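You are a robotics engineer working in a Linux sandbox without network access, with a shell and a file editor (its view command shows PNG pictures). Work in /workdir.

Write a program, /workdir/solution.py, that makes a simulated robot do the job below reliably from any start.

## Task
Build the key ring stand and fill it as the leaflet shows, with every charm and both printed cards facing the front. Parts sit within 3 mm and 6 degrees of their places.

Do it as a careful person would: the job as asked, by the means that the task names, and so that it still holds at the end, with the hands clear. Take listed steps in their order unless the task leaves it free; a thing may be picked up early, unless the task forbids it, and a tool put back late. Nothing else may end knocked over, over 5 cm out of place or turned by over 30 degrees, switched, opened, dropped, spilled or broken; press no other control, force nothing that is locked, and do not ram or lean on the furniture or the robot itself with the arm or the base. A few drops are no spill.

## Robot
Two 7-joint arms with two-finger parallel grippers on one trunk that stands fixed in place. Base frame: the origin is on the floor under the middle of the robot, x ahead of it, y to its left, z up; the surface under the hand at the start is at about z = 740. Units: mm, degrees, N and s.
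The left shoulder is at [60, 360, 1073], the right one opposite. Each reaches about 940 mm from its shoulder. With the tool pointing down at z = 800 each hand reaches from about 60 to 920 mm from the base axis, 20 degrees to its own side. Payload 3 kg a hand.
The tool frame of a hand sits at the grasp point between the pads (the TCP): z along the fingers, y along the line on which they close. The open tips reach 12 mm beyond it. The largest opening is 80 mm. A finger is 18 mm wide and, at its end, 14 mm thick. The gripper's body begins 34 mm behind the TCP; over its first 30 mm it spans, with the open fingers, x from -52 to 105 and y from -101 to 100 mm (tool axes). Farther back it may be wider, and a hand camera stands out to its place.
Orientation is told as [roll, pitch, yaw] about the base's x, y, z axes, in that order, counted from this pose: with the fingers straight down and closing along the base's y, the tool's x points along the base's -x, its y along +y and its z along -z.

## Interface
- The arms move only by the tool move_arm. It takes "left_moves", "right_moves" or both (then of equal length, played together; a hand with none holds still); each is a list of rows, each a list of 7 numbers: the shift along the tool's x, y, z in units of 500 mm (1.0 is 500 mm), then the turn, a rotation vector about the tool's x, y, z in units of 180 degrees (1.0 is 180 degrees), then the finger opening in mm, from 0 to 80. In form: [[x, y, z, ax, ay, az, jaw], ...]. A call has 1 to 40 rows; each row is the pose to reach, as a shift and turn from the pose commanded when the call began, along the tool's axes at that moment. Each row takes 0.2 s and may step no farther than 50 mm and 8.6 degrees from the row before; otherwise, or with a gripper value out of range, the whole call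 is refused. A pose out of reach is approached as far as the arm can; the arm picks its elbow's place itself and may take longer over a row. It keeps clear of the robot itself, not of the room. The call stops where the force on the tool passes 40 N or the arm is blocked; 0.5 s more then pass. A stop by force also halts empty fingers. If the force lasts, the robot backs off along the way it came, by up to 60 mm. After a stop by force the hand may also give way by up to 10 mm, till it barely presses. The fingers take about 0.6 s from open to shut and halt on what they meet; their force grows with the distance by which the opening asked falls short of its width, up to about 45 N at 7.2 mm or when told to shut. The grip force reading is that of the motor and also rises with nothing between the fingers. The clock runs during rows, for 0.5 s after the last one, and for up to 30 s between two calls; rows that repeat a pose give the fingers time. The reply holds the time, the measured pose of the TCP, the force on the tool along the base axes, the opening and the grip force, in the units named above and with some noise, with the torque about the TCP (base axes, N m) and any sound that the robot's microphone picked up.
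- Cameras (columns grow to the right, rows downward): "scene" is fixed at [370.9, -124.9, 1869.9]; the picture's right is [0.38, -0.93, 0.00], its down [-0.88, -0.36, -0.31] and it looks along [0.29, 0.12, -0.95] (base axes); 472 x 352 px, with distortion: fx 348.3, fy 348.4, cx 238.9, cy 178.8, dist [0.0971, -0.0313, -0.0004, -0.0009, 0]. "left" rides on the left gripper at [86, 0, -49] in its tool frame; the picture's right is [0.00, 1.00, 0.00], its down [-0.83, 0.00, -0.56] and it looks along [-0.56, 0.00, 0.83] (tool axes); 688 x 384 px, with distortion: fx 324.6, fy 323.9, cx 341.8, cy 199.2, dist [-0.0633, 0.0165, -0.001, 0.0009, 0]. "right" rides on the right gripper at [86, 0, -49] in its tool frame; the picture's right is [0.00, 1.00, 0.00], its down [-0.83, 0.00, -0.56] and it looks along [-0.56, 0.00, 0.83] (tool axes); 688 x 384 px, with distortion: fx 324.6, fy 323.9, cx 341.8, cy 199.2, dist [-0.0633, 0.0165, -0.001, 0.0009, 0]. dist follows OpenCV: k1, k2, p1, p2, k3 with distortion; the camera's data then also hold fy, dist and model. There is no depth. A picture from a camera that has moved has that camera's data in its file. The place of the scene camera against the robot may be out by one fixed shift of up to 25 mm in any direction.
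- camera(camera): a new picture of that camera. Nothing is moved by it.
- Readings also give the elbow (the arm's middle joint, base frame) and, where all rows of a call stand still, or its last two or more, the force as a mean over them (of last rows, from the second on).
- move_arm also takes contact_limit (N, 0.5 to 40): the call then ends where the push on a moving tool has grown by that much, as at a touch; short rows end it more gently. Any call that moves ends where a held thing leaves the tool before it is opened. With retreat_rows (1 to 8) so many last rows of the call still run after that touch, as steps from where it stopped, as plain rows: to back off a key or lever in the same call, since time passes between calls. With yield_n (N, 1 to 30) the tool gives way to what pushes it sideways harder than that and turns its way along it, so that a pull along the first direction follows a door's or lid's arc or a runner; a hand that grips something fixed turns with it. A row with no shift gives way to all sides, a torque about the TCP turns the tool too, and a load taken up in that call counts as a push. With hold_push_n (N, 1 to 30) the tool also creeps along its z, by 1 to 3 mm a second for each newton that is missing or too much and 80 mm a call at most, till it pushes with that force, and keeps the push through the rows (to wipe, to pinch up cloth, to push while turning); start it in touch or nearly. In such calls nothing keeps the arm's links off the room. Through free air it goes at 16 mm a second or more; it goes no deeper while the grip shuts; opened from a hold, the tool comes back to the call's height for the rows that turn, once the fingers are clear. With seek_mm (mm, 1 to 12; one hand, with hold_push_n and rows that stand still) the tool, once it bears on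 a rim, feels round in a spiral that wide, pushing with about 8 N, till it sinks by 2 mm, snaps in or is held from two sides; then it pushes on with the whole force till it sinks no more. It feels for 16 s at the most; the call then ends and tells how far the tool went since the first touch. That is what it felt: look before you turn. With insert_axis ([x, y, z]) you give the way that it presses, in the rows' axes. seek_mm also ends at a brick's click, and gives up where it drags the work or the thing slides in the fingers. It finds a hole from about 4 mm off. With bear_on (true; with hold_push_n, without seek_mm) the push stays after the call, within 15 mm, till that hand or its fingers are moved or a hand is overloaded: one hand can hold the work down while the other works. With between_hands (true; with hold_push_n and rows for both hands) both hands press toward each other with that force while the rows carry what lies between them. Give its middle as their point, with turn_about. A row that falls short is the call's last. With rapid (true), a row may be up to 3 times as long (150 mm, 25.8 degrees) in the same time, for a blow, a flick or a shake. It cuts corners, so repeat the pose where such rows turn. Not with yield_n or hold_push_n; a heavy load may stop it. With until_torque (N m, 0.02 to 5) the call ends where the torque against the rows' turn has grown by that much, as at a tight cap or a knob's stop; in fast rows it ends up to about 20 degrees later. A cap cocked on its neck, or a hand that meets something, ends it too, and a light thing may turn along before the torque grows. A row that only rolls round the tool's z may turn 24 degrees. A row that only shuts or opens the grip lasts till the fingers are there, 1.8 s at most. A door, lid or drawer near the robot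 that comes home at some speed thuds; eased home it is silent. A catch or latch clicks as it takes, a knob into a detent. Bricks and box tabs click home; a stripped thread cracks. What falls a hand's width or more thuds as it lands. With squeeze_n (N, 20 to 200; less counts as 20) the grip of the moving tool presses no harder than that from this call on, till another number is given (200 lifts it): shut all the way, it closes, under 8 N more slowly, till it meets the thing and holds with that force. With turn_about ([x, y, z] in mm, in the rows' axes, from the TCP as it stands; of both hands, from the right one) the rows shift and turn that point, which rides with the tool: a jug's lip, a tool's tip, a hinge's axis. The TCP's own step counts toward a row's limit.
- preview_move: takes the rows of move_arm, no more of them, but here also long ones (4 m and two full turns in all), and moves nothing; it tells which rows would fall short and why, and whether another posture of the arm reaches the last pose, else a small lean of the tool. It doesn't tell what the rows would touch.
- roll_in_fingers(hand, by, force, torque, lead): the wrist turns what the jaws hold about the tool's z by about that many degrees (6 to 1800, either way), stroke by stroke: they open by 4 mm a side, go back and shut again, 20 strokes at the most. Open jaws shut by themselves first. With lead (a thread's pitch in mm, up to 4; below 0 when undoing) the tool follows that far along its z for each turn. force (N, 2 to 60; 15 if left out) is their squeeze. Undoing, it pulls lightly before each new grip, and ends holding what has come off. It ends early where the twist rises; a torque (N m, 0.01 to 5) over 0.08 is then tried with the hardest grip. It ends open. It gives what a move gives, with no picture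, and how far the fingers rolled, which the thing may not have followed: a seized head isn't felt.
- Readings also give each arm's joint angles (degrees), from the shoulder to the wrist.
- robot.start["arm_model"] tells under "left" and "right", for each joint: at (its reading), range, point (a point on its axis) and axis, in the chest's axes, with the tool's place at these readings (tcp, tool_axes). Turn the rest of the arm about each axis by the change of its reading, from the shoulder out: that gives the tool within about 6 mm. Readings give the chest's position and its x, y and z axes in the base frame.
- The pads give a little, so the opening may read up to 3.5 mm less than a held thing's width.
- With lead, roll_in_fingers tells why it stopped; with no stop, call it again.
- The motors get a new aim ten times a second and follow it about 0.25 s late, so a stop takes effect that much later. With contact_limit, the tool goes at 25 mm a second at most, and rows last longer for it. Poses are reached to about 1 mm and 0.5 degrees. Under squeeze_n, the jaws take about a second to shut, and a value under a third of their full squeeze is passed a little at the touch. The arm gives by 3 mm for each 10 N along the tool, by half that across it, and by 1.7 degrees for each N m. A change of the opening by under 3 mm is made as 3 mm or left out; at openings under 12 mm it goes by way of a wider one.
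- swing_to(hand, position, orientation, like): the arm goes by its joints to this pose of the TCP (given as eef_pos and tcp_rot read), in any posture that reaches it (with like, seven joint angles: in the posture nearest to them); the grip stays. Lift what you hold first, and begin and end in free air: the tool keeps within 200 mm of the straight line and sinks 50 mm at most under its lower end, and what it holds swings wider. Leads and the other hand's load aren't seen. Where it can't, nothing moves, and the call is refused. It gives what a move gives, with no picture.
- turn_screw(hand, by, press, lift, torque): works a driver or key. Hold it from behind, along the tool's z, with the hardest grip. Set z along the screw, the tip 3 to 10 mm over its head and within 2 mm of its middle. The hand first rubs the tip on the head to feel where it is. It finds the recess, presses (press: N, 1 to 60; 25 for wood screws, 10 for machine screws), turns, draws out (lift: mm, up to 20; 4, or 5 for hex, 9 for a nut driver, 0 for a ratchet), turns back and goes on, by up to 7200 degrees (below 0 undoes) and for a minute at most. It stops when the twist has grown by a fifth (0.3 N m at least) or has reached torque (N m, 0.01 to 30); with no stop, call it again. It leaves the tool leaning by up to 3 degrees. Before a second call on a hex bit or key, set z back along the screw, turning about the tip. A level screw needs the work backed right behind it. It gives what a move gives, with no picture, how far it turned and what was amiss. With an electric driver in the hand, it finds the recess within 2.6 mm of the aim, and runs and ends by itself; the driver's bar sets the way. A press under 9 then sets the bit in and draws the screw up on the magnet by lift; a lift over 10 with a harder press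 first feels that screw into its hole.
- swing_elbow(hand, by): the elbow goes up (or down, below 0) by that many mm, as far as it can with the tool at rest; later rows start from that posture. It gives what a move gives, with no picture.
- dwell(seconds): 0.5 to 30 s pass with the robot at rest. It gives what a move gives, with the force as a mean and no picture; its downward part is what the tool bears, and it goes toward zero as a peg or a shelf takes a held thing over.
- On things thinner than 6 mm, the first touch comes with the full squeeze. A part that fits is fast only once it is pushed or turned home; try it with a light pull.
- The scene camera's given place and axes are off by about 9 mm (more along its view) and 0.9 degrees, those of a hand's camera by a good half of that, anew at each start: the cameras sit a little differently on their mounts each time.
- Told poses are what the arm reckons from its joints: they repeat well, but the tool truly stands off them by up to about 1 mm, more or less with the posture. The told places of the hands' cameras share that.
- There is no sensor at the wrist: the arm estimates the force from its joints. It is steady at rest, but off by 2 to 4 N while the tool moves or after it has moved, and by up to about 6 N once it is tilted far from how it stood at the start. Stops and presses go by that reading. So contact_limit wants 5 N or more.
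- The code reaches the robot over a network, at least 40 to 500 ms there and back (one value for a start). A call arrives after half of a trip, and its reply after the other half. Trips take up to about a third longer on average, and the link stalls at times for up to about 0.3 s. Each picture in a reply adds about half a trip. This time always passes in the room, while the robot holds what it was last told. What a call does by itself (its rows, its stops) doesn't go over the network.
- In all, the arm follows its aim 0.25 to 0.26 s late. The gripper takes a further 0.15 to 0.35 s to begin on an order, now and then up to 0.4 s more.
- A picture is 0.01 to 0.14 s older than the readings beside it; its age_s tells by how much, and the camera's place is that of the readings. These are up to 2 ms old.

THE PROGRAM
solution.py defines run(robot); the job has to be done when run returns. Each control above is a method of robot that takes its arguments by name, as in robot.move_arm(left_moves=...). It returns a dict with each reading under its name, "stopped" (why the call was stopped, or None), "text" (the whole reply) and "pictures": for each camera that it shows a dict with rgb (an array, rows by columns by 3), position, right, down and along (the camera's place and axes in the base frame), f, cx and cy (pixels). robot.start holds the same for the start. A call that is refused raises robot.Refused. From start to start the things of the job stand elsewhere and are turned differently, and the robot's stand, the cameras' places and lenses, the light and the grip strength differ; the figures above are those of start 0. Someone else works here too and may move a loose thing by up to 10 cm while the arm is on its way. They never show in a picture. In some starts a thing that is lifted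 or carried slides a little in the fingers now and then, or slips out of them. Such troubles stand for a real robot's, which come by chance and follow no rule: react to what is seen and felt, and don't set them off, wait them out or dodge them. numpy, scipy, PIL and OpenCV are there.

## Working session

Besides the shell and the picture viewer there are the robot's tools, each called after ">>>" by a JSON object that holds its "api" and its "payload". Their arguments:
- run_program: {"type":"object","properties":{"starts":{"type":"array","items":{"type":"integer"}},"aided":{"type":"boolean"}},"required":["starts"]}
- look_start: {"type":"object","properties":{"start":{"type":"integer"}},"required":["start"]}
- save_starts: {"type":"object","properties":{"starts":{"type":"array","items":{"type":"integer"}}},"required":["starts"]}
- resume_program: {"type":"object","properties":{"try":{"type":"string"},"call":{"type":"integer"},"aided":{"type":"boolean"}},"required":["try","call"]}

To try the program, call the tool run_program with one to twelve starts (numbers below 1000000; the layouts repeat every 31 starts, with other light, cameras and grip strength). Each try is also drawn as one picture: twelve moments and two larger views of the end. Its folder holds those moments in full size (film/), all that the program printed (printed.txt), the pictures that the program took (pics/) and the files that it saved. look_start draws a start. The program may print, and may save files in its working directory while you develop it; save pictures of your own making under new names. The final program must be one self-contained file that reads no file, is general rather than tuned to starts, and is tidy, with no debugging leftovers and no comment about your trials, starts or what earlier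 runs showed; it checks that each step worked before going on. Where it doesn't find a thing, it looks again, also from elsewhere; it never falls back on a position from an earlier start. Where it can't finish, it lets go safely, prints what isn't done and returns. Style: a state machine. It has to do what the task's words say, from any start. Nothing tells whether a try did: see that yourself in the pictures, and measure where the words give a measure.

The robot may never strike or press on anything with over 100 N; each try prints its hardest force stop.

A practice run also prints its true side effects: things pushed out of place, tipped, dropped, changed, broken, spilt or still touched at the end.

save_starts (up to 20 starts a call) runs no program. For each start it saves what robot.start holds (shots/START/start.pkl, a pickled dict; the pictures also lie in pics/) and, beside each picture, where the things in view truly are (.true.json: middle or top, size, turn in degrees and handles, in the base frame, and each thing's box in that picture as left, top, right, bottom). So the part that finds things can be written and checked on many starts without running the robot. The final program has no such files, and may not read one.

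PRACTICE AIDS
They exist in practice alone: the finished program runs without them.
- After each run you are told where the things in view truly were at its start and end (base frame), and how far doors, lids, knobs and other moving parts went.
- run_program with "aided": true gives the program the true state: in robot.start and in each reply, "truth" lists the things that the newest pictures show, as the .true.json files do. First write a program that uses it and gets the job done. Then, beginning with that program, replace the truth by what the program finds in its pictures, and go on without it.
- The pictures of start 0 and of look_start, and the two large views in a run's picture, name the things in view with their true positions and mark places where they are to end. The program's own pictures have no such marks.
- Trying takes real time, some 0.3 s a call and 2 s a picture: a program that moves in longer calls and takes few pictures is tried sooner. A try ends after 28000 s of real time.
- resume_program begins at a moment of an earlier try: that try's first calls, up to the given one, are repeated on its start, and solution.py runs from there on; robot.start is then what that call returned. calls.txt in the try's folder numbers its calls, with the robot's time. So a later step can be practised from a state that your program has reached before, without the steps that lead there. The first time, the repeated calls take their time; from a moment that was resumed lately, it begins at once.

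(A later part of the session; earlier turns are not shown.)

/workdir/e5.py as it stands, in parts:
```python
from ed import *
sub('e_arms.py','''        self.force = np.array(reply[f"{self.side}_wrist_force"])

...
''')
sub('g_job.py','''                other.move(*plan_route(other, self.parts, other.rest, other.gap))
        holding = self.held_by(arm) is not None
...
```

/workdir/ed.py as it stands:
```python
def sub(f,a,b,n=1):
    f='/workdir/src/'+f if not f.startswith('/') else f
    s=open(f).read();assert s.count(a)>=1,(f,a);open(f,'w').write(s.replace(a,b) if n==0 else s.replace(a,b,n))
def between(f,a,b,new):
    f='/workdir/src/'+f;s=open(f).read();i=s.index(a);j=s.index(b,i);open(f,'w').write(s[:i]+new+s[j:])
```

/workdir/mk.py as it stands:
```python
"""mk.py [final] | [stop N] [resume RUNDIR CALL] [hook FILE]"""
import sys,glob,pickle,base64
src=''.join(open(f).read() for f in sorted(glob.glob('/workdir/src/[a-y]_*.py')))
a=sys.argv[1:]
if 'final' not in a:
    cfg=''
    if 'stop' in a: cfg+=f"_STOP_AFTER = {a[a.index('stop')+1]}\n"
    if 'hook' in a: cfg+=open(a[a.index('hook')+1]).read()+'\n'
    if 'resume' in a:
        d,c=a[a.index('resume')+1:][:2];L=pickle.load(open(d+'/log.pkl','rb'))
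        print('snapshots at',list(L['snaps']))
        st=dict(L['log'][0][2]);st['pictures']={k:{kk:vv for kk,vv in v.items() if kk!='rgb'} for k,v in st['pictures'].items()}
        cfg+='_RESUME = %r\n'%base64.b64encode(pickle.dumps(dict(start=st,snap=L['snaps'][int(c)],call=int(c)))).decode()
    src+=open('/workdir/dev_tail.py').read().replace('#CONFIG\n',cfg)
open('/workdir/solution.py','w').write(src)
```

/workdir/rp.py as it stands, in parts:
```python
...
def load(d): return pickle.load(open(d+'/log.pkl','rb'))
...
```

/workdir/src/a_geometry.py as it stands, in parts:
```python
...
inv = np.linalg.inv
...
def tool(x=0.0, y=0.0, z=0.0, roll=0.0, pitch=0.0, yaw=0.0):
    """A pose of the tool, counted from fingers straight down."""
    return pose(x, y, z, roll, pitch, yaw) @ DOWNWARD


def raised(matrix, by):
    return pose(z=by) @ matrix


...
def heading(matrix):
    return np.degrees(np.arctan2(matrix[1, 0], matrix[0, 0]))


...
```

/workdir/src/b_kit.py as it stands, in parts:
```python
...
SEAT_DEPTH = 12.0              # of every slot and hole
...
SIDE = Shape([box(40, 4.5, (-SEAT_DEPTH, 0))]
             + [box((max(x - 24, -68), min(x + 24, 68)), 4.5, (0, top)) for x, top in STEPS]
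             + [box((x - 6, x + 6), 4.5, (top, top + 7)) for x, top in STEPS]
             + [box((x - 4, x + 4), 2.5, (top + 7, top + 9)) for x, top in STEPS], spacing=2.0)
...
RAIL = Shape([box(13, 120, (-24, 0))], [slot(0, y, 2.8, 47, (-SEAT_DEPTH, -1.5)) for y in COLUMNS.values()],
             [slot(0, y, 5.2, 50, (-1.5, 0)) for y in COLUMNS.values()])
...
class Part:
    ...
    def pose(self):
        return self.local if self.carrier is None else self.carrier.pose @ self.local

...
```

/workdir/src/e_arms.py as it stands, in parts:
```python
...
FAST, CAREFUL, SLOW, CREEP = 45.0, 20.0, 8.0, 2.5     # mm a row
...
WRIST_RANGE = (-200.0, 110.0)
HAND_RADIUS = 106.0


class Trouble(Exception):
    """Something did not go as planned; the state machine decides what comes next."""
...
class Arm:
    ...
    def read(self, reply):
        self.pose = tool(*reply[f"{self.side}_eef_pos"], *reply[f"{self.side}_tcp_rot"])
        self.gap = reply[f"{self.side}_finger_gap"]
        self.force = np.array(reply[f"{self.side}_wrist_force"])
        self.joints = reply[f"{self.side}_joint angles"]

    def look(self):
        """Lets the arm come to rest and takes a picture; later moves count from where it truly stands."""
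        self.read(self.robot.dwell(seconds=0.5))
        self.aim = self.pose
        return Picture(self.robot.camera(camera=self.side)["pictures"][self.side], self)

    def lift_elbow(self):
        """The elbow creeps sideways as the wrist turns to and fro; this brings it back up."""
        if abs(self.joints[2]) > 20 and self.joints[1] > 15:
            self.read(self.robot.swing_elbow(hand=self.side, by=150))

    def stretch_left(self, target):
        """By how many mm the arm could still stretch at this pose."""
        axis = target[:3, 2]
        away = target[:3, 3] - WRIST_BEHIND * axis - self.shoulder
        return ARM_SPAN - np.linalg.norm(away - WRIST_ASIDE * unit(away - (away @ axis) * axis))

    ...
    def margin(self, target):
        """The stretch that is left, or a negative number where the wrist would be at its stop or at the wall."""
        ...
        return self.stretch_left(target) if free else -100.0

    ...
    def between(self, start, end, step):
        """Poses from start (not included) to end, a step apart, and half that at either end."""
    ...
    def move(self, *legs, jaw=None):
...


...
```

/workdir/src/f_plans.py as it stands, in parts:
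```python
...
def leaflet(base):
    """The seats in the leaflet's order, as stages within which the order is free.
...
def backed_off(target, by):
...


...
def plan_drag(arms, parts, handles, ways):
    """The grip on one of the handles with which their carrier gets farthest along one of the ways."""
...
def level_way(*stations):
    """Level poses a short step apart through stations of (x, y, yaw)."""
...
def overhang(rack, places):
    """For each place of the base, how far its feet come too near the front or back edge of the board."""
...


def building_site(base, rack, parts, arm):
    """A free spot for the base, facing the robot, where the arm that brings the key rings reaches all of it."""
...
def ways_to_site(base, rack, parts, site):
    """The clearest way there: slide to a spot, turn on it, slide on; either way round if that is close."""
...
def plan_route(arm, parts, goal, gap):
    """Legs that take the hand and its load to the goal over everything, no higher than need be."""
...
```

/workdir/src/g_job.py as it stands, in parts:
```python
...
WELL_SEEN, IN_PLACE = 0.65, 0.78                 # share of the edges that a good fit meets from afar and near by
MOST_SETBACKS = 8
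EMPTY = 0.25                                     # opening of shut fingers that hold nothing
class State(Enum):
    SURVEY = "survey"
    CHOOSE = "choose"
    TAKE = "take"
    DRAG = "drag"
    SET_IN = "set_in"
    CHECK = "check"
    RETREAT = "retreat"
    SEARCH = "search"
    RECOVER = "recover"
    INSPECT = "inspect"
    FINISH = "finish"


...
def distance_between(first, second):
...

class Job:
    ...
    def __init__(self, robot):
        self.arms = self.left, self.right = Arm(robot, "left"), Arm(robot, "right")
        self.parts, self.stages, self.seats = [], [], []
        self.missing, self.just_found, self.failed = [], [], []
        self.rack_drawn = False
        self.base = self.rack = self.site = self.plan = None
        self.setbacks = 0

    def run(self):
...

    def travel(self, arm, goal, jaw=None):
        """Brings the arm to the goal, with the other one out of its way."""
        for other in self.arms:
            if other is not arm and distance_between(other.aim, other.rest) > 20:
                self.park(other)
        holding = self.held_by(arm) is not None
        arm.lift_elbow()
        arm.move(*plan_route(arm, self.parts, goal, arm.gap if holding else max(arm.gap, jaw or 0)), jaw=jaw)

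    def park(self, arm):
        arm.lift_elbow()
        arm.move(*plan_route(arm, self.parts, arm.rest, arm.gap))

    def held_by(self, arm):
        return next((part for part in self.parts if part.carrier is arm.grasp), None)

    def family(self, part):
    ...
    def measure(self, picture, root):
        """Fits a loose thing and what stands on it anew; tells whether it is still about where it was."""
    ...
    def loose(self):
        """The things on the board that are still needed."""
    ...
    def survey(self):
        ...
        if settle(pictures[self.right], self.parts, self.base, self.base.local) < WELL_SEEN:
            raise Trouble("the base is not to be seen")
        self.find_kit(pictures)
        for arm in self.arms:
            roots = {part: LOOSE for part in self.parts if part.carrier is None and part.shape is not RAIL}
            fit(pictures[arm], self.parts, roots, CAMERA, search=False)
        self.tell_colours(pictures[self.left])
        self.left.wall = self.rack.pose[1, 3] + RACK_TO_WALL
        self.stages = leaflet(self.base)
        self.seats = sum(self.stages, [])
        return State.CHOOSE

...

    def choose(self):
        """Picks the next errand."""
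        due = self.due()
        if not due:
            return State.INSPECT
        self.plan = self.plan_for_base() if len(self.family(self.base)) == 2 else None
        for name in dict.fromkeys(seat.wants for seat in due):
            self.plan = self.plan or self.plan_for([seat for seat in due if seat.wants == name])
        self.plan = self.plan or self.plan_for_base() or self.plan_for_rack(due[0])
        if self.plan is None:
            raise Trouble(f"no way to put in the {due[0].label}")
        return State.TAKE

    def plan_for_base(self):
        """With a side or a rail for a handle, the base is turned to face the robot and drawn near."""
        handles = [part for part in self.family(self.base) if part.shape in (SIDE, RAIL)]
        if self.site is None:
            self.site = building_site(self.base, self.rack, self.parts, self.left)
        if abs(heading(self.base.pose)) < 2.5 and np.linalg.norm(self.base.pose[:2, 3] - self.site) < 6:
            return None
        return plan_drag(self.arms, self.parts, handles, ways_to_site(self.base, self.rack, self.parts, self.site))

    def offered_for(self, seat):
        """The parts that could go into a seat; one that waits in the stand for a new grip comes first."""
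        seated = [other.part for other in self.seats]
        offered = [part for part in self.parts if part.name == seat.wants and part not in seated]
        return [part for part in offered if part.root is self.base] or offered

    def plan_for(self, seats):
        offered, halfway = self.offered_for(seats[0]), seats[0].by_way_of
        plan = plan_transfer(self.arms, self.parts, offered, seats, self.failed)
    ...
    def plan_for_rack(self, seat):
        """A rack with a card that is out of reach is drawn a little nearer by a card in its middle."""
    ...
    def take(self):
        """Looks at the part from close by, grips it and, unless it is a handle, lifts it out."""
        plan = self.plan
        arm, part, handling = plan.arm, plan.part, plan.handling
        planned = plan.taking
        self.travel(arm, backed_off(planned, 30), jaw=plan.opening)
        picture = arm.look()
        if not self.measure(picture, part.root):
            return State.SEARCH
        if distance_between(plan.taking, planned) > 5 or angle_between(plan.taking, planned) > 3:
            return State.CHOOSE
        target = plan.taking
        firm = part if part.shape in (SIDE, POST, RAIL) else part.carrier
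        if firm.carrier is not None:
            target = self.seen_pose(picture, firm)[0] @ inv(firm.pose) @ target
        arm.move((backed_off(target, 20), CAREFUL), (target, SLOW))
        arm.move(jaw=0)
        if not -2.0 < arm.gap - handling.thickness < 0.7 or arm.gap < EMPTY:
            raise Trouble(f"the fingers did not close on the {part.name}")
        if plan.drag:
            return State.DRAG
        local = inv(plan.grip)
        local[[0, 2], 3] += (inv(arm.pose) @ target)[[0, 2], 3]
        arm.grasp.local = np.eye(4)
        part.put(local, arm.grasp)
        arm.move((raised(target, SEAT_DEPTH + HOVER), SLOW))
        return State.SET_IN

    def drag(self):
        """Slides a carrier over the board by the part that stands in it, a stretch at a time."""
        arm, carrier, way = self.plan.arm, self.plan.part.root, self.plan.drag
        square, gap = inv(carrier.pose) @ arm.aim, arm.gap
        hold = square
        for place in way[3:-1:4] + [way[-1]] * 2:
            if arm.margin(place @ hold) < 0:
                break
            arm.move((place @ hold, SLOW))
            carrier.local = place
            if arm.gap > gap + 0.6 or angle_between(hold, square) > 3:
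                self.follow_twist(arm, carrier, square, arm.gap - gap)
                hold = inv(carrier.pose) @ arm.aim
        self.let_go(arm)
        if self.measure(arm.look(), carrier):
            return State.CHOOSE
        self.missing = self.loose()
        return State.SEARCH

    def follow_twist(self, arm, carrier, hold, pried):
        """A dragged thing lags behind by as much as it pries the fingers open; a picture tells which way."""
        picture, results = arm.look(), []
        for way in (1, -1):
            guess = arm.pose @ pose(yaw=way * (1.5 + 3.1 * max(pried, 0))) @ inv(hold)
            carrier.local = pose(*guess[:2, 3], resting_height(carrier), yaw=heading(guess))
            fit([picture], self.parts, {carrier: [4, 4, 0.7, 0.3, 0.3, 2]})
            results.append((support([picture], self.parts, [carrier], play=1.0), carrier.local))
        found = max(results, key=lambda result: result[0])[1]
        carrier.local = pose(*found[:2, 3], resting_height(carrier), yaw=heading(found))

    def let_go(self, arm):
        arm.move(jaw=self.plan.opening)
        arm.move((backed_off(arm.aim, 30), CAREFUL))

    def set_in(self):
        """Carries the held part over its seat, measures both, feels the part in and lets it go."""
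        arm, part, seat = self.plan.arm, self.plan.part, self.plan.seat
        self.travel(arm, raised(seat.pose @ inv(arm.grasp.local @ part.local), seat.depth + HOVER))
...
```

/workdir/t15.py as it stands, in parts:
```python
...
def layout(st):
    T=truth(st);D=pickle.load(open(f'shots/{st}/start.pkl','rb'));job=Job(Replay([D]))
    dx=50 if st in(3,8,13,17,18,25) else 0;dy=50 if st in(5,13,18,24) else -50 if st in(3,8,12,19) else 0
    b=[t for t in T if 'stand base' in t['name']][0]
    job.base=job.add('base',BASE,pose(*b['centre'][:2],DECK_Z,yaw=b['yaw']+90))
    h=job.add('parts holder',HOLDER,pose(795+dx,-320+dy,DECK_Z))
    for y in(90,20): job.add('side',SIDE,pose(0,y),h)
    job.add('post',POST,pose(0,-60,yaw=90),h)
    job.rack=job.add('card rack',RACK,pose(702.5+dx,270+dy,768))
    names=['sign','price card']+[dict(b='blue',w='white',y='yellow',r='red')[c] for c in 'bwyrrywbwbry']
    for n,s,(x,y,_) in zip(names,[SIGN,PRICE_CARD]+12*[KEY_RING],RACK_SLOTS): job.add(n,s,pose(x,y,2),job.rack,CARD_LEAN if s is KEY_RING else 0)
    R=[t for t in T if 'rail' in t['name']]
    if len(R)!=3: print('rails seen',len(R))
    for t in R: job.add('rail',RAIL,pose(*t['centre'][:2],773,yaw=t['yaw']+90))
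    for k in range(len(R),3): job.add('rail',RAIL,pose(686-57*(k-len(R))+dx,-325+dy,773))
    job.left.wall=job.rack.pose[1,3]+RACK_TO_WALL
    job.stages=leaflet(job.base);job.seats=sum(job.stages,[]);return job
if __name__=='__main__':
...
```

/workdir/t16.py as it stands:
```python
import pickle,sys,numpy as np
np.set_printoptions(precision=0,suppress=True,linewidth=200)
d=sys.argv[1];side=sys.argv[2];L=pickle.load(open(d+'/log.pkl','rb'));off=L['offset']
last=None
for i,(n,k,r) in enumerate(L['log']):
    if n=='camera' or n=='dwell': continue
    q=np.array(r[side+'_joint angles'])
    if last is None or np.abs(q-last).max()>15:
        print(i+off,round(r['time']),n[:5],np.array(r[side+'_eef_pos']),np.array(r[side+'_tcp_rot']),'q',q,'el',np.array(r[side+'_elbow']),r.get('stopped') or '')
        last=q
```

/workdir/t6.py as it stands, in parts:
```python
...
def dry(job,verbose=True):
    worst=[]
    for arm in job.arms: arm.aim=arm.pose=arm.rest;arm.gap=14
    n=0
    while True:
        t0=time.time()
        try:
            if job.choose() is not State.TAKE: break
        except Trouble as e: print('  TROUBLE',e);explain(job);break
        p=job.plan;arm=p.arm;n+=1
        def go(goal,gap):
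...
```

```bash
cd /workdir && python brief.py runs/020_start*; for s in 19 15 26; do echo == $s; grep -E "^    #|^  \[|support" runs/020_start$s/printed.txt | awk '/\[drag\]/{f=1} /\[choose\]/{f=0} f' | grep -v -E "cam|dwel" | cut -c1-130 | head -48; done; python t16.py runs/020_start26 left; grep swin runs/020_start*/printed.txt
```

```text
== runs/020_start15
@25 right side -> right side 27s !!gap 14.6 0.1 left hand out of reach, approached as far as the arm can: row 1 !!gap 13.9 0.0 right hand out of reach, approached as far as the arm can: row 1 t0.95 !!gap 8.6 25.2 right hand out of reach, approached as far as the arm can: row 1 s1.00 G0.92 c0.95
@46 left side -> drag 65s t0.94 [drag] d1.00
@75 left side -> drag 104s t0.97 [drag] d0.96(d4)
@86 right post -> post 116s t0.96 s0.95 G0.37 SLID0.90(-2.6,7.7,4.7) c0.93 | END 144.4
== runs/020_start19
@25 right side -> right side 26s !!gap 14.3 0.1 left hand out of reach, approached as far as the arm can: row 1 !!gap 13.9 0.1 right hand out of reach, approached as far as the arm can: row 1 t0.96 s1.00 G0.89 c0.98
@45 right side -> drag 65s t0.97 [drag] d0.30 !!gap 0.0 17.9 stopped in row 7 (right hand): the held thing left the tool; the commanded pose is now the measur | drag: stopped in row 7 (right hand): the held thing left the tool; the commanded pose is now the measured one [retreat]
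@65 right side -> drag 88s t0.62(d5) [search] s0.92(d28) s0.57(d28)
@71 right side -> drag 98s t0.98 [drag] d0.22(d12) !!gap 0.0 18.2 stopped in row 5 (right hand): the held thing left the tool; the commanded pose is now the measur | drag: stopped in row 5 (right hand): the held thing left the tool; the commanded pose is now the measured one [retreat] | END 119.1
== runs/020_start26
@25 right side -> right side 30s !!gap 13.9 0.2 left hand out of reach, approached as far as the arm can: row 1 !!gap 14.3 0.0 right hand out of reach, approached as far as the arm can: row 1 t0.96 s1.00 G0.90 c0.96
@45 left side -> drag 74s !!gap 23.6 0.0 right hand out of reach, approached as far as the arm can: row 1 t0.94 [drag] d0.97(d4)
@69 right post -> post 120s t0.95 s0.97 G0.86 o c0.95
@88 right side -> left side 152s t0.97 s0.98 G0.90 c0.96 | END 180.6
== 19
  [drag]
    #51 73s move r n6 [752.  -71.  810.6] e [-4.5  3.3  1.1  0.2  0.9 -0.2] F [-13.5   4.2   4.4] gap 9.9 23.5 
      support base 0.3
      support base 0.9
    #54 76s move r n6 [777.8 -87.1 810.9] e [-0.4  3.1  0.3  0.1 -0.2  1. ] F [-12.7   9.4   2.7] gap 9.9 22.5 
      support base 0.31
      support base 1.0
    #57 80s move r n5 [ 770.4 -115.5  811.6] e [ 1.2  0.7  0.7  0.  -0.4  0.5] F [-7.8 11.5  2.7] gap 15.0 23.7 
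      support base 0.23
      support base 0.96
    #60 83s move r n5 [ 754.1 -136.9  812.4] e [-0.7  0.7  0.6 -0.2  0.3  1.8] F [-8.5 11.5  6. ] gap 25.2 23.3 
      support base 0.15
      support base 0.16
    #63 86s move r n8 [ 744.3 -147.2  809.5] e [ 7.3 -5.  -3.  -0.3 -1.   7.6] F [-0.8  1.1 -0.5] gap 0.0 17.9 stopped in row 7 (r
  [retreat]
    #64 87s move r n1 [ 744.4 -147.3  809.4] e [ 0.1 -0.1 -0.1  0.   0.   0.1] F [-0.7  1.3 -0.7] gap 24.1 0.1 
    #65 88s move r n3 [ 743.8 -147.5  840.1] e [ 0.2 -0.2  0.6  0.  -0.   0.1] F [ 0.2  1.4 -1.2] gap 24.1 0.0 
  [drag]
    #77 107s move r n4 [ 770.8 -104.3  811.1] e [-0.8 -2.6  1.5 -0.2  0.2  0.9] F [-4.4 -5.4  2.3] gap 9.9 22.6 
      support base 0.22
      support base 1.0
    #80 110s move r n4 [ 762.3 -117.7  810.7] e [-0.6  5.3 -0.4  0.6 -0.2  0.7] F [-1.2  5.5  0.1] gap 16.7 23.1 
      support base 0.23
      support base 0.9
    #83 114s move r n6 [ 745.5 -141.4  810.3] e [-1.2  0.6 -0.3  0.   0.2 -0.1] F [-4.2  7.   3.3] gap 29.6 22.4 
      support base 0.06
      support base 0.28
    #86 117s move r n9 [ 735.1 -151.9  809.6] e [15.3  5.9 -0.7 -0.3 -0.3 26.7] F [-0.2  2.5 -1.1] gap 0.0 18.2 stopped in row 5 (
  [retreat]
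    #87 118s move r n1 [ 734.9 -151.9  809.5] e [-0.2  0.  -0.1 -0.   0.   0.1] F [-0.5  2.5 -1.5] gap 24.1 0.0 
    #88 119s move r n3 [ 734.7 -151.9  840. ] e [-0.1  0.1  0.4  0.  -0.   0.1] F [ 0.7  1.5 -2.1] gap 24.1 0.1 
== 15
  [drag]
    #53 80s move l n5 [603.6 -31.2 809.6] e [-1.4  0.1  0.5  0.3  0.5  0.1] F [-6.   1.4  0.5] gap 8.6 25.4 
    #54 81s move l n4 [608.9 -55.1 809.5] e [ 0.3 -0.5  0.4  0.   0.2 -0.9] F [-1.4  0.1  0.9] gap 9.8 25.1 
      support base 1.0
      support base 0.42
    #57 84s move l n4 [619.1 -76.4 809.5] e [ 0.3 -0.   0.   0.2 -0.2  0.1] F [-1.8 -3.  -0.8] gap 13.6 25.0 
      support base 1.0
      support base 0.19
    #60 88s move l n5 [634.4 -93.9 809.2] e [-0.3  0.6 -0.3 -0.1  0.   0.2] F [-0.4 -1.9  0.8] gap 16.2 25.2 
      support base 1.0
      support base 0.12
    #63 92s move l n4 [ 654.8 -106.6  809.2] e [0.7 0.4 0.  0.1 0.1 0. ] F [ 0.8 -1.6  0.7] gap 9.8 24.6 
      support base 1.0
      support base 0.5
    #66 94s move l n4 [ 673.9 -113.3  810.6] e [-1.   0.4  1.2  0.1  0.1  1. ] F [-4.4  1.3  2.3] gap 8.6 24.7 
      support base 0.96
      support base 0.96
    #69 97s move l n3 [ 673.3 -106.   812. ] e [ 1.4 -3.2  1.5 -0.7 -0.5 -0.7] F [-1.7 -6.5  1.1] gap 8.6 25.4 
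    #70 99s move l n4 [659.6 -91.8 811.9] e [ 2.7 -1.5  1.4 -0.6 -0.7 -0.6] F [ 1.  -3.9  0.2] gap 8.6 24.8 
    #71 100s move l n1 [659.6 -91.9 811.9] e [ 2.7 -1.6  1.4 -0.6 -0.6 -0.6] F [ 1.  -3.9  0.1] gap 8.6 24.5 
    #72 101s move l n1 [658.4 -90.7 810.2] e [ 1.5 -0.4 -0.3 -0.3 -0.3 -0.1] F [ 0.3 -1.4  0.2] gap 23.7 0.1 
    #73 103s move l n3 [658.9 -90.1 839.3] e [ 1.9  0.2 -1.2 -0.3 -0.3 -0.1] F [ 0.5 -0.6  0.7] gap 23.7 0.0 
      support base 0.97
  [drag]
    #81 111s move l n1 [659.4 -91.2 810.2] e [ 1.4 -1.2  1.1  0.1 -0.1 -0.7] F [ 3.3 -4.3 -0.4] gap 8.6 25.1 
    #82 112s move l n1 [658.9 -90.8 810.2] e [ 0.9 -0.8  1.1  0.2 -0.2 -0.7] F [ 3.7 -3.3 -0.4] gap 8.6 25.0 
    #83 114s move l n1 [658.9 -90.9 810. ] e [ 0.9 -0.9  0.9  0.2 -0.1 -0.9] F [ 0.7 -0.8 -1.1] gap 23.7 0.0 
    #84 115s move l n3 [658.2 -89.9 838.2] e [ 0.2  0.1 -0.9  0.2 -0.1 -0.3] F [-1.3 -1.2  0.4] gap 23.7 0.0 
      support base 0.96
== 26
  [drag]
    #53 97s move l n4 [651.5  45.3 809.4] e [ 0.2 -0.4  0.2 -0.   0.  -0.8] F [ 2.  -2.4  0.5] gap 8.7 37.1 
    #54 99s move l n4 [632.2  32.4 809.3] e [ 0.2  0.2  0.1 -0.1 -0.2 -0.7] F [ 0.4 -1.9  0.7] gap 9.0 36.6 
    #55 100s move l n4 [617.4  13.5 809.4] e [ 0.2 -0.3  0.2 -0.1 -0.1 -0.7] F [ 0.8 -1.1  1.2] gap 8.7 36.7 
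    #56 102s move l n4 [608.5  -7.2 809.2] e [ 0.6  0.7  0.  -0.  -0.  -0.7] F [ 2.2 -0.8 -0.1] gap 9.0 37.4 
    #57 104s move l n4 [605.3 -31.4 809.4] e [ 0.3 -0.1  0.2  0.1  0.1 -0.7] F [ 2.2  0.6 -0.3] gap 8.7 36.5 
    #58 105s move l n4 [608.6 -54.5 809.2] e [-0.   0.1  0.   0.1  0.3 -0.8] F [ 0.5  1.2 -0.5] gap 8.7 37.0 
    #59 107s move l n4 [618.7 -76.4 809.4] e [ 0.2 -0.4  0.2 -0.1  0.  -0.6] F [ 1.6 -2.   0.2] gap 8.7 37.2 
    #60 108s move l n4 [634.  -93.5 809.5] e [ 0.1  0.4  0.3  0.   0.2 -0.8] F [ 1.4 -0.9  0.1] gap 8.7 36.9 
    #61 110s move l n4 [ 653.8 -106.3  809.5] e [ 0.2  0.5  0.3 -0.  -0.1 -0.6] F [ 0.8 -2.1 -1. ] gap 9.0 37.1 
    #62 112s move l n4 [ 676.2 -113.2  809.5] e [ 0.1  0.7  0.3  0.3  0.2 -0.4] F [-1.9 -0.5 -0.4] gap 8.7 36.9 
    #63 113s move l n3 [ 673.4 -104.   810.2] e [ 0.5 -1.5  1.  -0.3 -0.  -0.7] F [ 3.5 -5.8 -0.8] gap 9.0 36.6 
    #64 114s move l n4 [658.5 -91.3 810.3] e [ 0.6 -1.3  1.1 -0.4 -0.1 -0.3] F [ 4.7 -4.2 -0.9] gap 8.7 37.2 
    #65 116s move l n1 [658.5 -91.3 810.4] e [ 0.6 -1.3  1.2 -0.4 -0.  -0.3] F [ 4.6 -4.1 -0.9] gap 8.7 36.8 
    #66 117s move l n1 [658.  -90.1 810.1] e [ 0.1 -0.1  0.9  0.   0.2  0.2] F [ 2.8 -1.9 -1.4] gap 23.6 0.0 
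    #67 118s move l n3 [658.2 -89.6 839.5] e [0.3 0.4 0.3 0.  0.2 0.2] F [ 2.1 -0.5 -2.5] gap 23.6 0.0 
      support base 0.97
0 0 start [ 447.  294. 1028.] [ 0. -0. -0.] q [  5. -24.   5. 150.   3.  54.   8.] el [   4.  357. 1395.] 
1 2 move_ [ 540.  245. 1040.] [ 0. -0. -0.] q [  5.  -7.   8. 132.   1.  55.  12.] el [ 100.  345. 1397.] 
6 8 move_ [ 690.  150. 1009.] [ 0.  0. 50.] q [12. 23.  8. 96. -3. 61. 70.] el [ 254.  308. 1330.] 
11 14 move_ [ 690.  150. 1010.] [  0.   0. -20.] q [ 4. 24. 17. 96. -8. 62.  3.] el [ 259.  322. 1329.] 
16 20 move_ [ 690.  150. 1010.] [  0.   0. -90.] q [ -4.  25.  26.  96. -13.  62. -64.] el [ 264.  338. 1327.] 
21 27 move_ [ 690.  150. 1010.] [  -0.   -0. -160.] q [ -12.   28.   37.   95.  -18.   63. -130.] el [ 272.  356. 1321.] 
27 44 move_ [ 440.  346. 1060.] [-0. -0.  0.] q [-19. -31.  20. 149.  12.  61.  -8.] el [ -21.  303. 1384.] 
48 91 move_ [663.  60. 840.] [   0.   -0. -164.] q [   5.   42.   25.   97.  -23.   46. -124.] el [ 323.  304. 1258.] 
54 99 move_ [632.  32. 809.] [   0.    0. -136.] q [ 12.  42.  19. 101. -20.  40. -94.] el [ 317.  277. 1257.] 
55 100 move_ [617.  14. 809.] [   0.    0. -120.] q [ 17.  41.  16. 102. -17.  40. -78.] el [ 309.  261. 1260.] 
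56 102 move_ [608.  -7. 809.] [   0.    0. -104.] q [ 21.  41.  14. 101. -14.  40. -62.] el [ 302.  245. 1259.] 
57 104 move_ [605. -31. 809.] [ -0.   0. -88.] q [ 26.  42.  11.  98. -11.  41. -46.] el [ 298.  227. 1252.] 
58 105 move_ [609. -54. 809.] [ -0.   0. -72.] q [ 30.  44.   8.  93.  -8.  44. -31.] el [ 297.  210. 1241.] 
59 107 move_ [619. -76. 809.] [ -0.   0. -56.] q [ 34.  48.   5.  87.  -5.  46. -15.] el [ 296.  194. 1225.] 
61 110 move_ [ 654. -106.  810.] [  0.   0. -24.] q [38. 57. -0. 70.  0. 54. 14.] el [ 303.  168. 1178.] 
63 113 move_ [ 673. -104.  810.] [-0.  0. -1.] q [40. 60. -4. 64.  5. 56. 34.] el [ 306.  164. 1160.] 
70 123 move_ [ 439.  345. 1058.] [-0. -0. -0.] q [ 24. -31. -20. 150. -12.  60.  12.] el [ -18.  425. 1383.] 
runs/020_start15/printed.txt:    #26 36s swin l n0 [ 690.   149.9 1010.5] e [ 0.4  0.2  0.5 -0.   0.1  0. ] F [-2.5 -1.3  0.9] gap 14.6 0.1  left hand out of reach, approached as far as the arm can: row 1
runs/020_start15/printed.txt:    #28 42s swin r n0 [ 689.8 -200.2 1010.3] e [ 0.  0.  0.  0. -0.  0.] F [-1.2  0.   0.5] gap 13.9 0.0  right hand out of reach, approached as far as the arm can: row 1
runs/020_start15/printed.txt:    #35 51s swin r n0 [ 793.7 -229.9  831.7] e [0.5 0.5 0.5 0.  0.4 0.1] F [ 0.3 -2.  -0.5] gap 8.6 25.2  right hand out of reach, approached as far as the arm can: row 1
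runs/020_start19/printed.txt:    #26 35s swin l n0 [ 690.1  150.  1009.8] e [-0.1  0.   0.  -0.   0.1 -0. ] F [0.6 1.1 0.9] gap 14.3 0.1  left hand out of reach, approached as far as the arm can: row 1
runs/020_start19/printed.txt:    #28 41s swin r n0 [ 689.8 -199.8 1009.8] e [0.  0.3 0.2 0.  0.  0. ] F [-0.8  1.7 -0.7] gap 13.9 0.1  right hand out of reach, approached as far as the arm can: row 1
runs/020_start26/printed.txt:    #26 39s swin l n0 [ 689.9  149.9 1010.1] e [0.  0.2 0.1 0.  0.  0. ] F [ 1.9 -3.3  0.3] gap 13.9 0.2  left hand out of reach, approached as far as the arm can: row 1
runs/020_start26/printed.txt:    #28 45s swin r n0 [ 690.5 -200.1 1010.5] e [ 0.4  0.  -0.1 -0.  -0.  -0. ] F [-0.5 -0.4 -0.5] gap 14.3 0.0  right hand out of reach, approached as far as the arm can: row 1
runs/020_start26/printed.txt:    #46 77s swin r n0 [664.2  60.8 839.8] e [ 0.2 -0.3  0.9  0.1  0.  -0. ] F [-0.8 -0.5  0.2] gap 23.6 0.0  right hand out of reach, approached as far as the arm can: row 1
```

```bash
cd /workdir && sed -n '/#52 /,/#74/p' runs/020_start15/printed.txt | cut -c1-140; python - <<'E'
import pickle,numpy as np
L=pickle.load(open('/workdir/runs/020_start15/log.pkl','rb'))
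for i in range(52,73):
    n,k,r=L['log'][i]
    if n=='move_arm': print(i,r['left_tcp_rot'],r['left_moment'],r['left_finger_gap'])
E
```

```text
    #52 78s move l n1 [574.9 -20.8 809.2] e [-0.  -0.4  0.   0.   0.2  0.2] F [-0.6 -1.8 -1.2] gap 8.6 24.8 
  [drag]
    #53 80s move l n5 [603.6 -31.2 809.6] e [-1.4  0.1  0.5  0.3  0.5  0.1] F [-6.   1.4  0.5] gap 8.6 25.4 
    #54 81s move l n4 [608.9 -55.1 809.5] e [ 0.3 -0.5  0.4  0.   0.2 -0.9] F [-1.4  0.1  0.9] gap 9.8 25.1 
    #55 83s dwel l n0 [608.9 -55.1 809.5] e [ 0.3 -0.5  0.4  0.   0.2 -0.9] F [-1.1  0.5  0.7] gap 9.8 25.3 
    #56 cam left
      fit base [-0.01  0.04  0.13 -0.08 -0.13 -0.28]
      support base 1.0
      fit base [ 9.29  0.96  0.72  0.02 -0.02 -6.53]
      support base 0.42
    #57 84s move l n4 [619.1 -76.4 809.5] e [ 0.3 -0.   0.   0.2 -0.2  0.1] F [-1.8 -3.  -0.8] gap 13.6 25.0 
    #58 86s dwel l n0 [619.1 -76.2 809.5] e [ 0.3  0.2  0.   0.1 -0.2  0.1] F [-2.3 -3.4 -0.7] gap 13.6 25.2 
    #59 cam left
      fit base [-2.04 -0.07  0.65 -0.18 -0.14  0.69]
      support base 1.0
      fit base [ 2.03  3.8   0.7  -0.11 -0.09 -2.42]
      support base 0.19
    #60 88s move l n5 [634.4 -93.9 809.2] e [-0.3  0.6 -0.3 -0.1  0.   0.2] F [-0.4 -1.9  0.8] gap 16.2 25.2 
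    #61 89s dwel l n0 [634.3 -93.8 809.2] e [-0.4  0.7 -0.3 -0.2  0.1  0. ] F [-0.5 -1.8  0.7] gap 16.0 25.2 
    #62 cam left
      fit base [-4.69  0.06  0.37 -0.14 -0.11  2.72]
      support base 1.0
      fit base [ 4.68  3.81  0.21 -0.06  0.    1.19]
      support base 0.12
    #63 92s move l n4 [ 654.8 -106.6  809.2] e [0.7 0.4 0.  0.1 0.1 0. ] F [ 0.8 -1.6  0.7] gap 9.8 24.6 
    #64 93s dwel l n0 [ 654.7 -106.7  809.4] e [0.6 0.3 0.2 0.1 0.1 0. ] F [ 0.5 -1.4  0.6] gap 9.8 25.6 
    #65 cam left
      fit base [ 0.9   0.    0.19 -0.09  0.05  0.27]
      support base 1.0
      fit base [ 5.    1.27  0.    0.13  0.   -6.33]
      support base 0.5
    #66 94s move l n4 [ 673.9 -113.3  810.6] e [-1.   0.4  1.2  0.1  0.1  1. ] F [-4.4  1.3  2.3] gap 8.6 24.7 
    #67 96s dwel l n0 [ 673.9 -113.3  810.5] e [-1.   0.4  1.1  0.1  0.1  1. ] F [-4.2  1.   1.9] gap 8.6 25.0 
    #68 cam left
      fit base [-1.66  0.28  0.37  0.03  0.54  1.89]
      support base 0.96
      fit base [ 2.78  0.13  0.38  0.04  0.53 -1.1 ]
      support base 0.96
    #69 97s move l n3 [ 673.3 -106.   812. ] e [ 1.4 -3.2  1.5 -0.7 -0.5 -0.7] F [-1.7 -6.5  1.1] gap 8.6 25.4 
    #70 99s move l n4 [659.6 -91.8 811.9] e [ 2.7 -1.5  1.4 -0.6 -0.7 -0.6] F [ 1.  -3.9  0.2] gap 8.6 24.8 
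    #71 100s move l n1 [659.6 -91.9 811.9] e [ 2.7 -1.6  1.4 -0.6 -0.6 -0.6] F [ 1.  -3.9  0.1] gap 8.6 24.5 
    #72 101s move l n1 [658.4 -90.7 810.2] e [ 1.5 -0.4 -0.3 -0.3 -0.3 -0.1] F [ 0.3 -1.4  0.2] gap 23.7 0.1 
    #73 103s move l n3 [658.9 -90.1 839.3] e [ 1.9  0.2 -1.2 -0.3 -0.3 -0.1] F [ 0.5 -0.6  0.7] gap 23.7 0.0 
    #74 104s dwel l n0 [658.9 -90.2 839.4] e [ 1.9  0.1 -1.1 -0.3 -0.3 -0.1] F [ 0.5 -0.7  0.8] gap 23.7 0.1 
52 [-0.1, 0.2, -87.8] [0.03, -0.02, 0.09] 8.6
53 [-0.5, 0.4, -87.7] [-0.24, 0.02, 0.21] 8.6
54 [-0.2, 0.2, -72.7] [-0.31, 0.03, -0.43] 9.8
57 [0.1, 0.2, -50.3] [0.04, -0.18, -0.54] 13.6
60 [-0.1, 0.1, -23.4] [-0.05, -0.22, -0.31] 16.2
63 [-0.1, 0.2, -1.6] [0.11, 0.03, -0.35] 9.8
66 [0.0, 0.3, -2.1] [-0.24, 0.13, 0.23] 8.6
69 [-0.7, -0.2, -1.1] [-0.1, -0.05, 0.07] 8.6
70 [-0.6, -0.4, -1.0] [-0.09, -0.33, -0.19] 8.6
71 [-0.6, -0.3, -1.0] [-0.07, -0.3, -0.18] 8.6
72 [-0.3, 0.0, -0.5] [0.02, -0.16, 0.07] 23.7
```

```bash
cd /workdir && cat > e6.py <<'E'
from ed import *
between('e_arms.py','    def lift_elbow(self):','    def stretch_left','''    def swing_to_rest(self):
        """Goes by the joints, which also undoes the elbow's creeping sideways as the wrist turns to and fro."""
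        self.read(self.robot.swing_to(hand=self.side, position=self.rest[:3, 3].tolist(),
                                      orientation=[0, 0, 0], like=REST_JOINTS))
        self.aim = self.pose

''')
sub('e_arms.py','''HAND_RADIUS = 106.0
''','''HAND_RADIUS = 106.0
REST_JOINTS = [0, -29, 0, 149, 0, 60, 0]
''')
between('g_job.py','    def travel(self','    def held_by(self','''    def travel(self, arm, goal, jaw=None):
        """Brings the arm to the goal, with the other one out of its way."""
        holding = self.held_by(arm) is not None
        for other in self.arms:
            if other is not arm or (abs(arm.joints[2]) > 33 and not holding):
                self.park(other)
        arm.move(*plan_route(arm, self.parts, goal, arm.gap if holding else max(arm.gap, jaw or 0)), jaw=jaw)

    def park(self, arm):
        if distance_between(arm.aim, arm.rest) > 20:
            arm.move(*plan_route(arm, self.parts, tool(640, 240 * arm.sign, 1060), arm.gap))
            arm.swing_to_rest()

''')
between('g_job.py','    def drag(self):','    def follow_twist','''    def drag(self):
        """Slides a carrier over the board by the part that stands in it, a stretch at a time."""
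        arm, carrier, way = self.plan.arm, self.plan.part.root, self.plan.drag
        square, gap = inv(carrier.pose) @ arm.aim, arm.gap
        hold, twisted = square, False
        while way and arm.gap < gap + 8:
            count = 2 if twisted else 4
            place, way = way[:count][-1], way[count:]
            if arm.margin(place @ hold) < 0:
                break
            arm.move((place @ hold, SLOW))
            carrier.local = place
            if twisted or arm.gap > gap + 0.6:
                self.follow_twist(arm, carrier, square, arm.gap - gap)
                hold, twisted = inv(carrier.pose) @ arm.aim, arm.gap > gap + 0.6
            if np.linalg.norm(arm.force[:2]) > 12:
                break
        return self.end_drag(arm, carrier)

    def hoist(self):
        """Feet that hang over the board's edge would catch on it: the handle, canted in its slot, lifts them."""
        arm, start = self.plan.arm, self.plan.arm.aim
        foot = pose(*self.plan.part.pose[:3, 3]) @ pose(z=-SEAT_DEPTH / 2)
        canted = foot @ pose(pitch=7.5) @ inv(foot) @ start
        shift = self.plan.drag[-1] @ inv(self.base.pose)
        arm.move((canted, CREEP), (raised(canted, 5), CREEP), (shift @ raised(canted, 5), SLOW), (shift @ start, CREEP))
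        self.base.local = self.plan.drag[-1]
        return self.end_drag(arm, self.base)

    def end_drag(self, arm, carrier):
        self.let_go(arm)
        if self.measure(arm.look(), carrier):
            return State.CHOOSE
        self.missing = self.loose()
        return State.SEARCH

''')
sub('g_job.py','''        arm.move(jaw=self.plan.opening)
        arm.move((backed_off(arm.aim, 30)''','''        arm.move(jaw=max(self.plan.opening, min(arm.gap + 5, 80)))
        arm.move((backed_off(arm.aim, 30)''')
sub('g_job.py','''        if plan.drag:
            return State.DRAG
''','''        if plan.drag:
            return State.HOIST if part.root is self.base and self.base_is_caught() else State.DRAG
''')
sub('g_job.py','''    DRAG = "drag"
''','''    DRAG = "drag"
    HOIST = "hoist"
''')
between('g_job.py','    def choose(self):','    def offered_for','''    def choose(self):
        """Picks the next errand."""
        due = self.due()
        if not due:
            return State.INSPECT
        if self.base_is_caught():
            due = [min(due, key=lambda seat: seat.pose[0, 3] if seat.wants == "side" else np.inf)]
        self.plan = self.plan_for_base(4, 10) if len(self.family(self.base)) == 2 else None
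        for name in dict.fromkeys(seat.wants for seat in due):
            self.plan = self.plan or self.plan_for([seat for seat in due if seat.wants == name])
        self.plan = self.plan or self.plan_for_base(2.5, 6) or self.plan_for_rack(due[0])
        if self.plan is None:
            raise Trouble(f"no way to put in the {due[0].label}")
        return State.TAKE

    def base_is_caught(self):
        return overhang(self.rack, [self.base.pose])[0] > 16 and self.base.pose[0, 3] < self.site[0] - 12

    def plan_for_base(self, degrees, distance):
        """With a side or a rail for a handle, the base is turned to face the robot and drawn near."""
        (x, y), yaw = self.base.pose[:2, 3], heading(self.base.pose)
        if self.drags >= MOST_DRAGS or (abs(yaw) < degrees and np.linalg.norm(self.site - (x, y)) < distance):
            return None
        self.drags += 1
        ways = ([level_way((x, y, yaw), (x + 40, y, yaw))] if self.base_is_caught() else
                ways_to_site(self.base, self.rack, self.parts, self.site))
        handles = [part for part in self.family(self.base) if part.shape in (SIDE, RAIL)]
        return plan_drag(self.arms, self.parts, handles, ways)

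''')
sub('g_job.py','''        self.stages = leaflet(self.base)
''','''        self.site = building_site(self.base, self.rack, self.parts, self.left)
        self.stages = leaflet(self.base)
''')
sub('g_job.py','''        self.setbacks = 0
''','''        self.setbacks = self.drags = 0
''')
sub('g_job.py','MOST_SETBACKS = 8','MOST_SETBACKS, MOST_DRAGS = 8, 10')
sub('/workdir/t15.py','''    job.stages=leaflet''','''    job.site=building_site(job.base,job.rack,job.parts,job.left)
    job.stages=leaflet''')
E
python e6.py; sed -i 's/for arm in job.arms: arm.aim=arm.pose=arm.rest;arm.gap=14/for arm in job.arms: arm.aim=arm.pose=arm.rest;arm.gap=14/' t6.py; python t15.py 19 | head -5;  python t15.py 4 3 15; python mk.py stop 5
```

```text
19
   right side -> left side [-2.  0. 40.  0.  0.] [n11 top1049 r9 m69] [n15 top851 r10 m70] 0.2s
  drag right base [-2.  0. 40.  0.  0.] [n1 top839 r9 m234] 4 to [675. -62.] 90 clear 52 0.0s
  drag right base [-2.  0. 40.  0.  0.] [n1 top839 r9 m199] 30 to [660. -55.] 0 clear 9 0.5s
   right post -> post [  0. -25. 168.   0.  90.] [n18 top987 r10 m82] [n19 top1024 r10 m51] 0.3s
4
  drag left base [-2.  0. 40.  0.  0.] [n13 top1051 r9 m160] 32 to [660.  -5.] 0 clear 11 0.4s
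  ops 25 worst room/margin [1.76 4.38]
3
  drag right base [ -2.   0.  40. -20.   0.] [n4 top839 r8 m26] 34 to [670. -50.] 0 clear 8 0.3s
  drag left card rack [  0.   0.  52.   0. -90.] [n13 top1051 r17 m202] 4 to [717.5 220. ] 0 clear 17 0.1s
  ops 27 worst room/margin [   1.76 -100.  ]
15
  drag left base [-2.  0. 40.  0.  0.] [n12 top1050 r9 m167] 30 to [660.  -5.] 0 clear 11 0.4s
  ops 25 worst room/margin [1.76 4.26]
```

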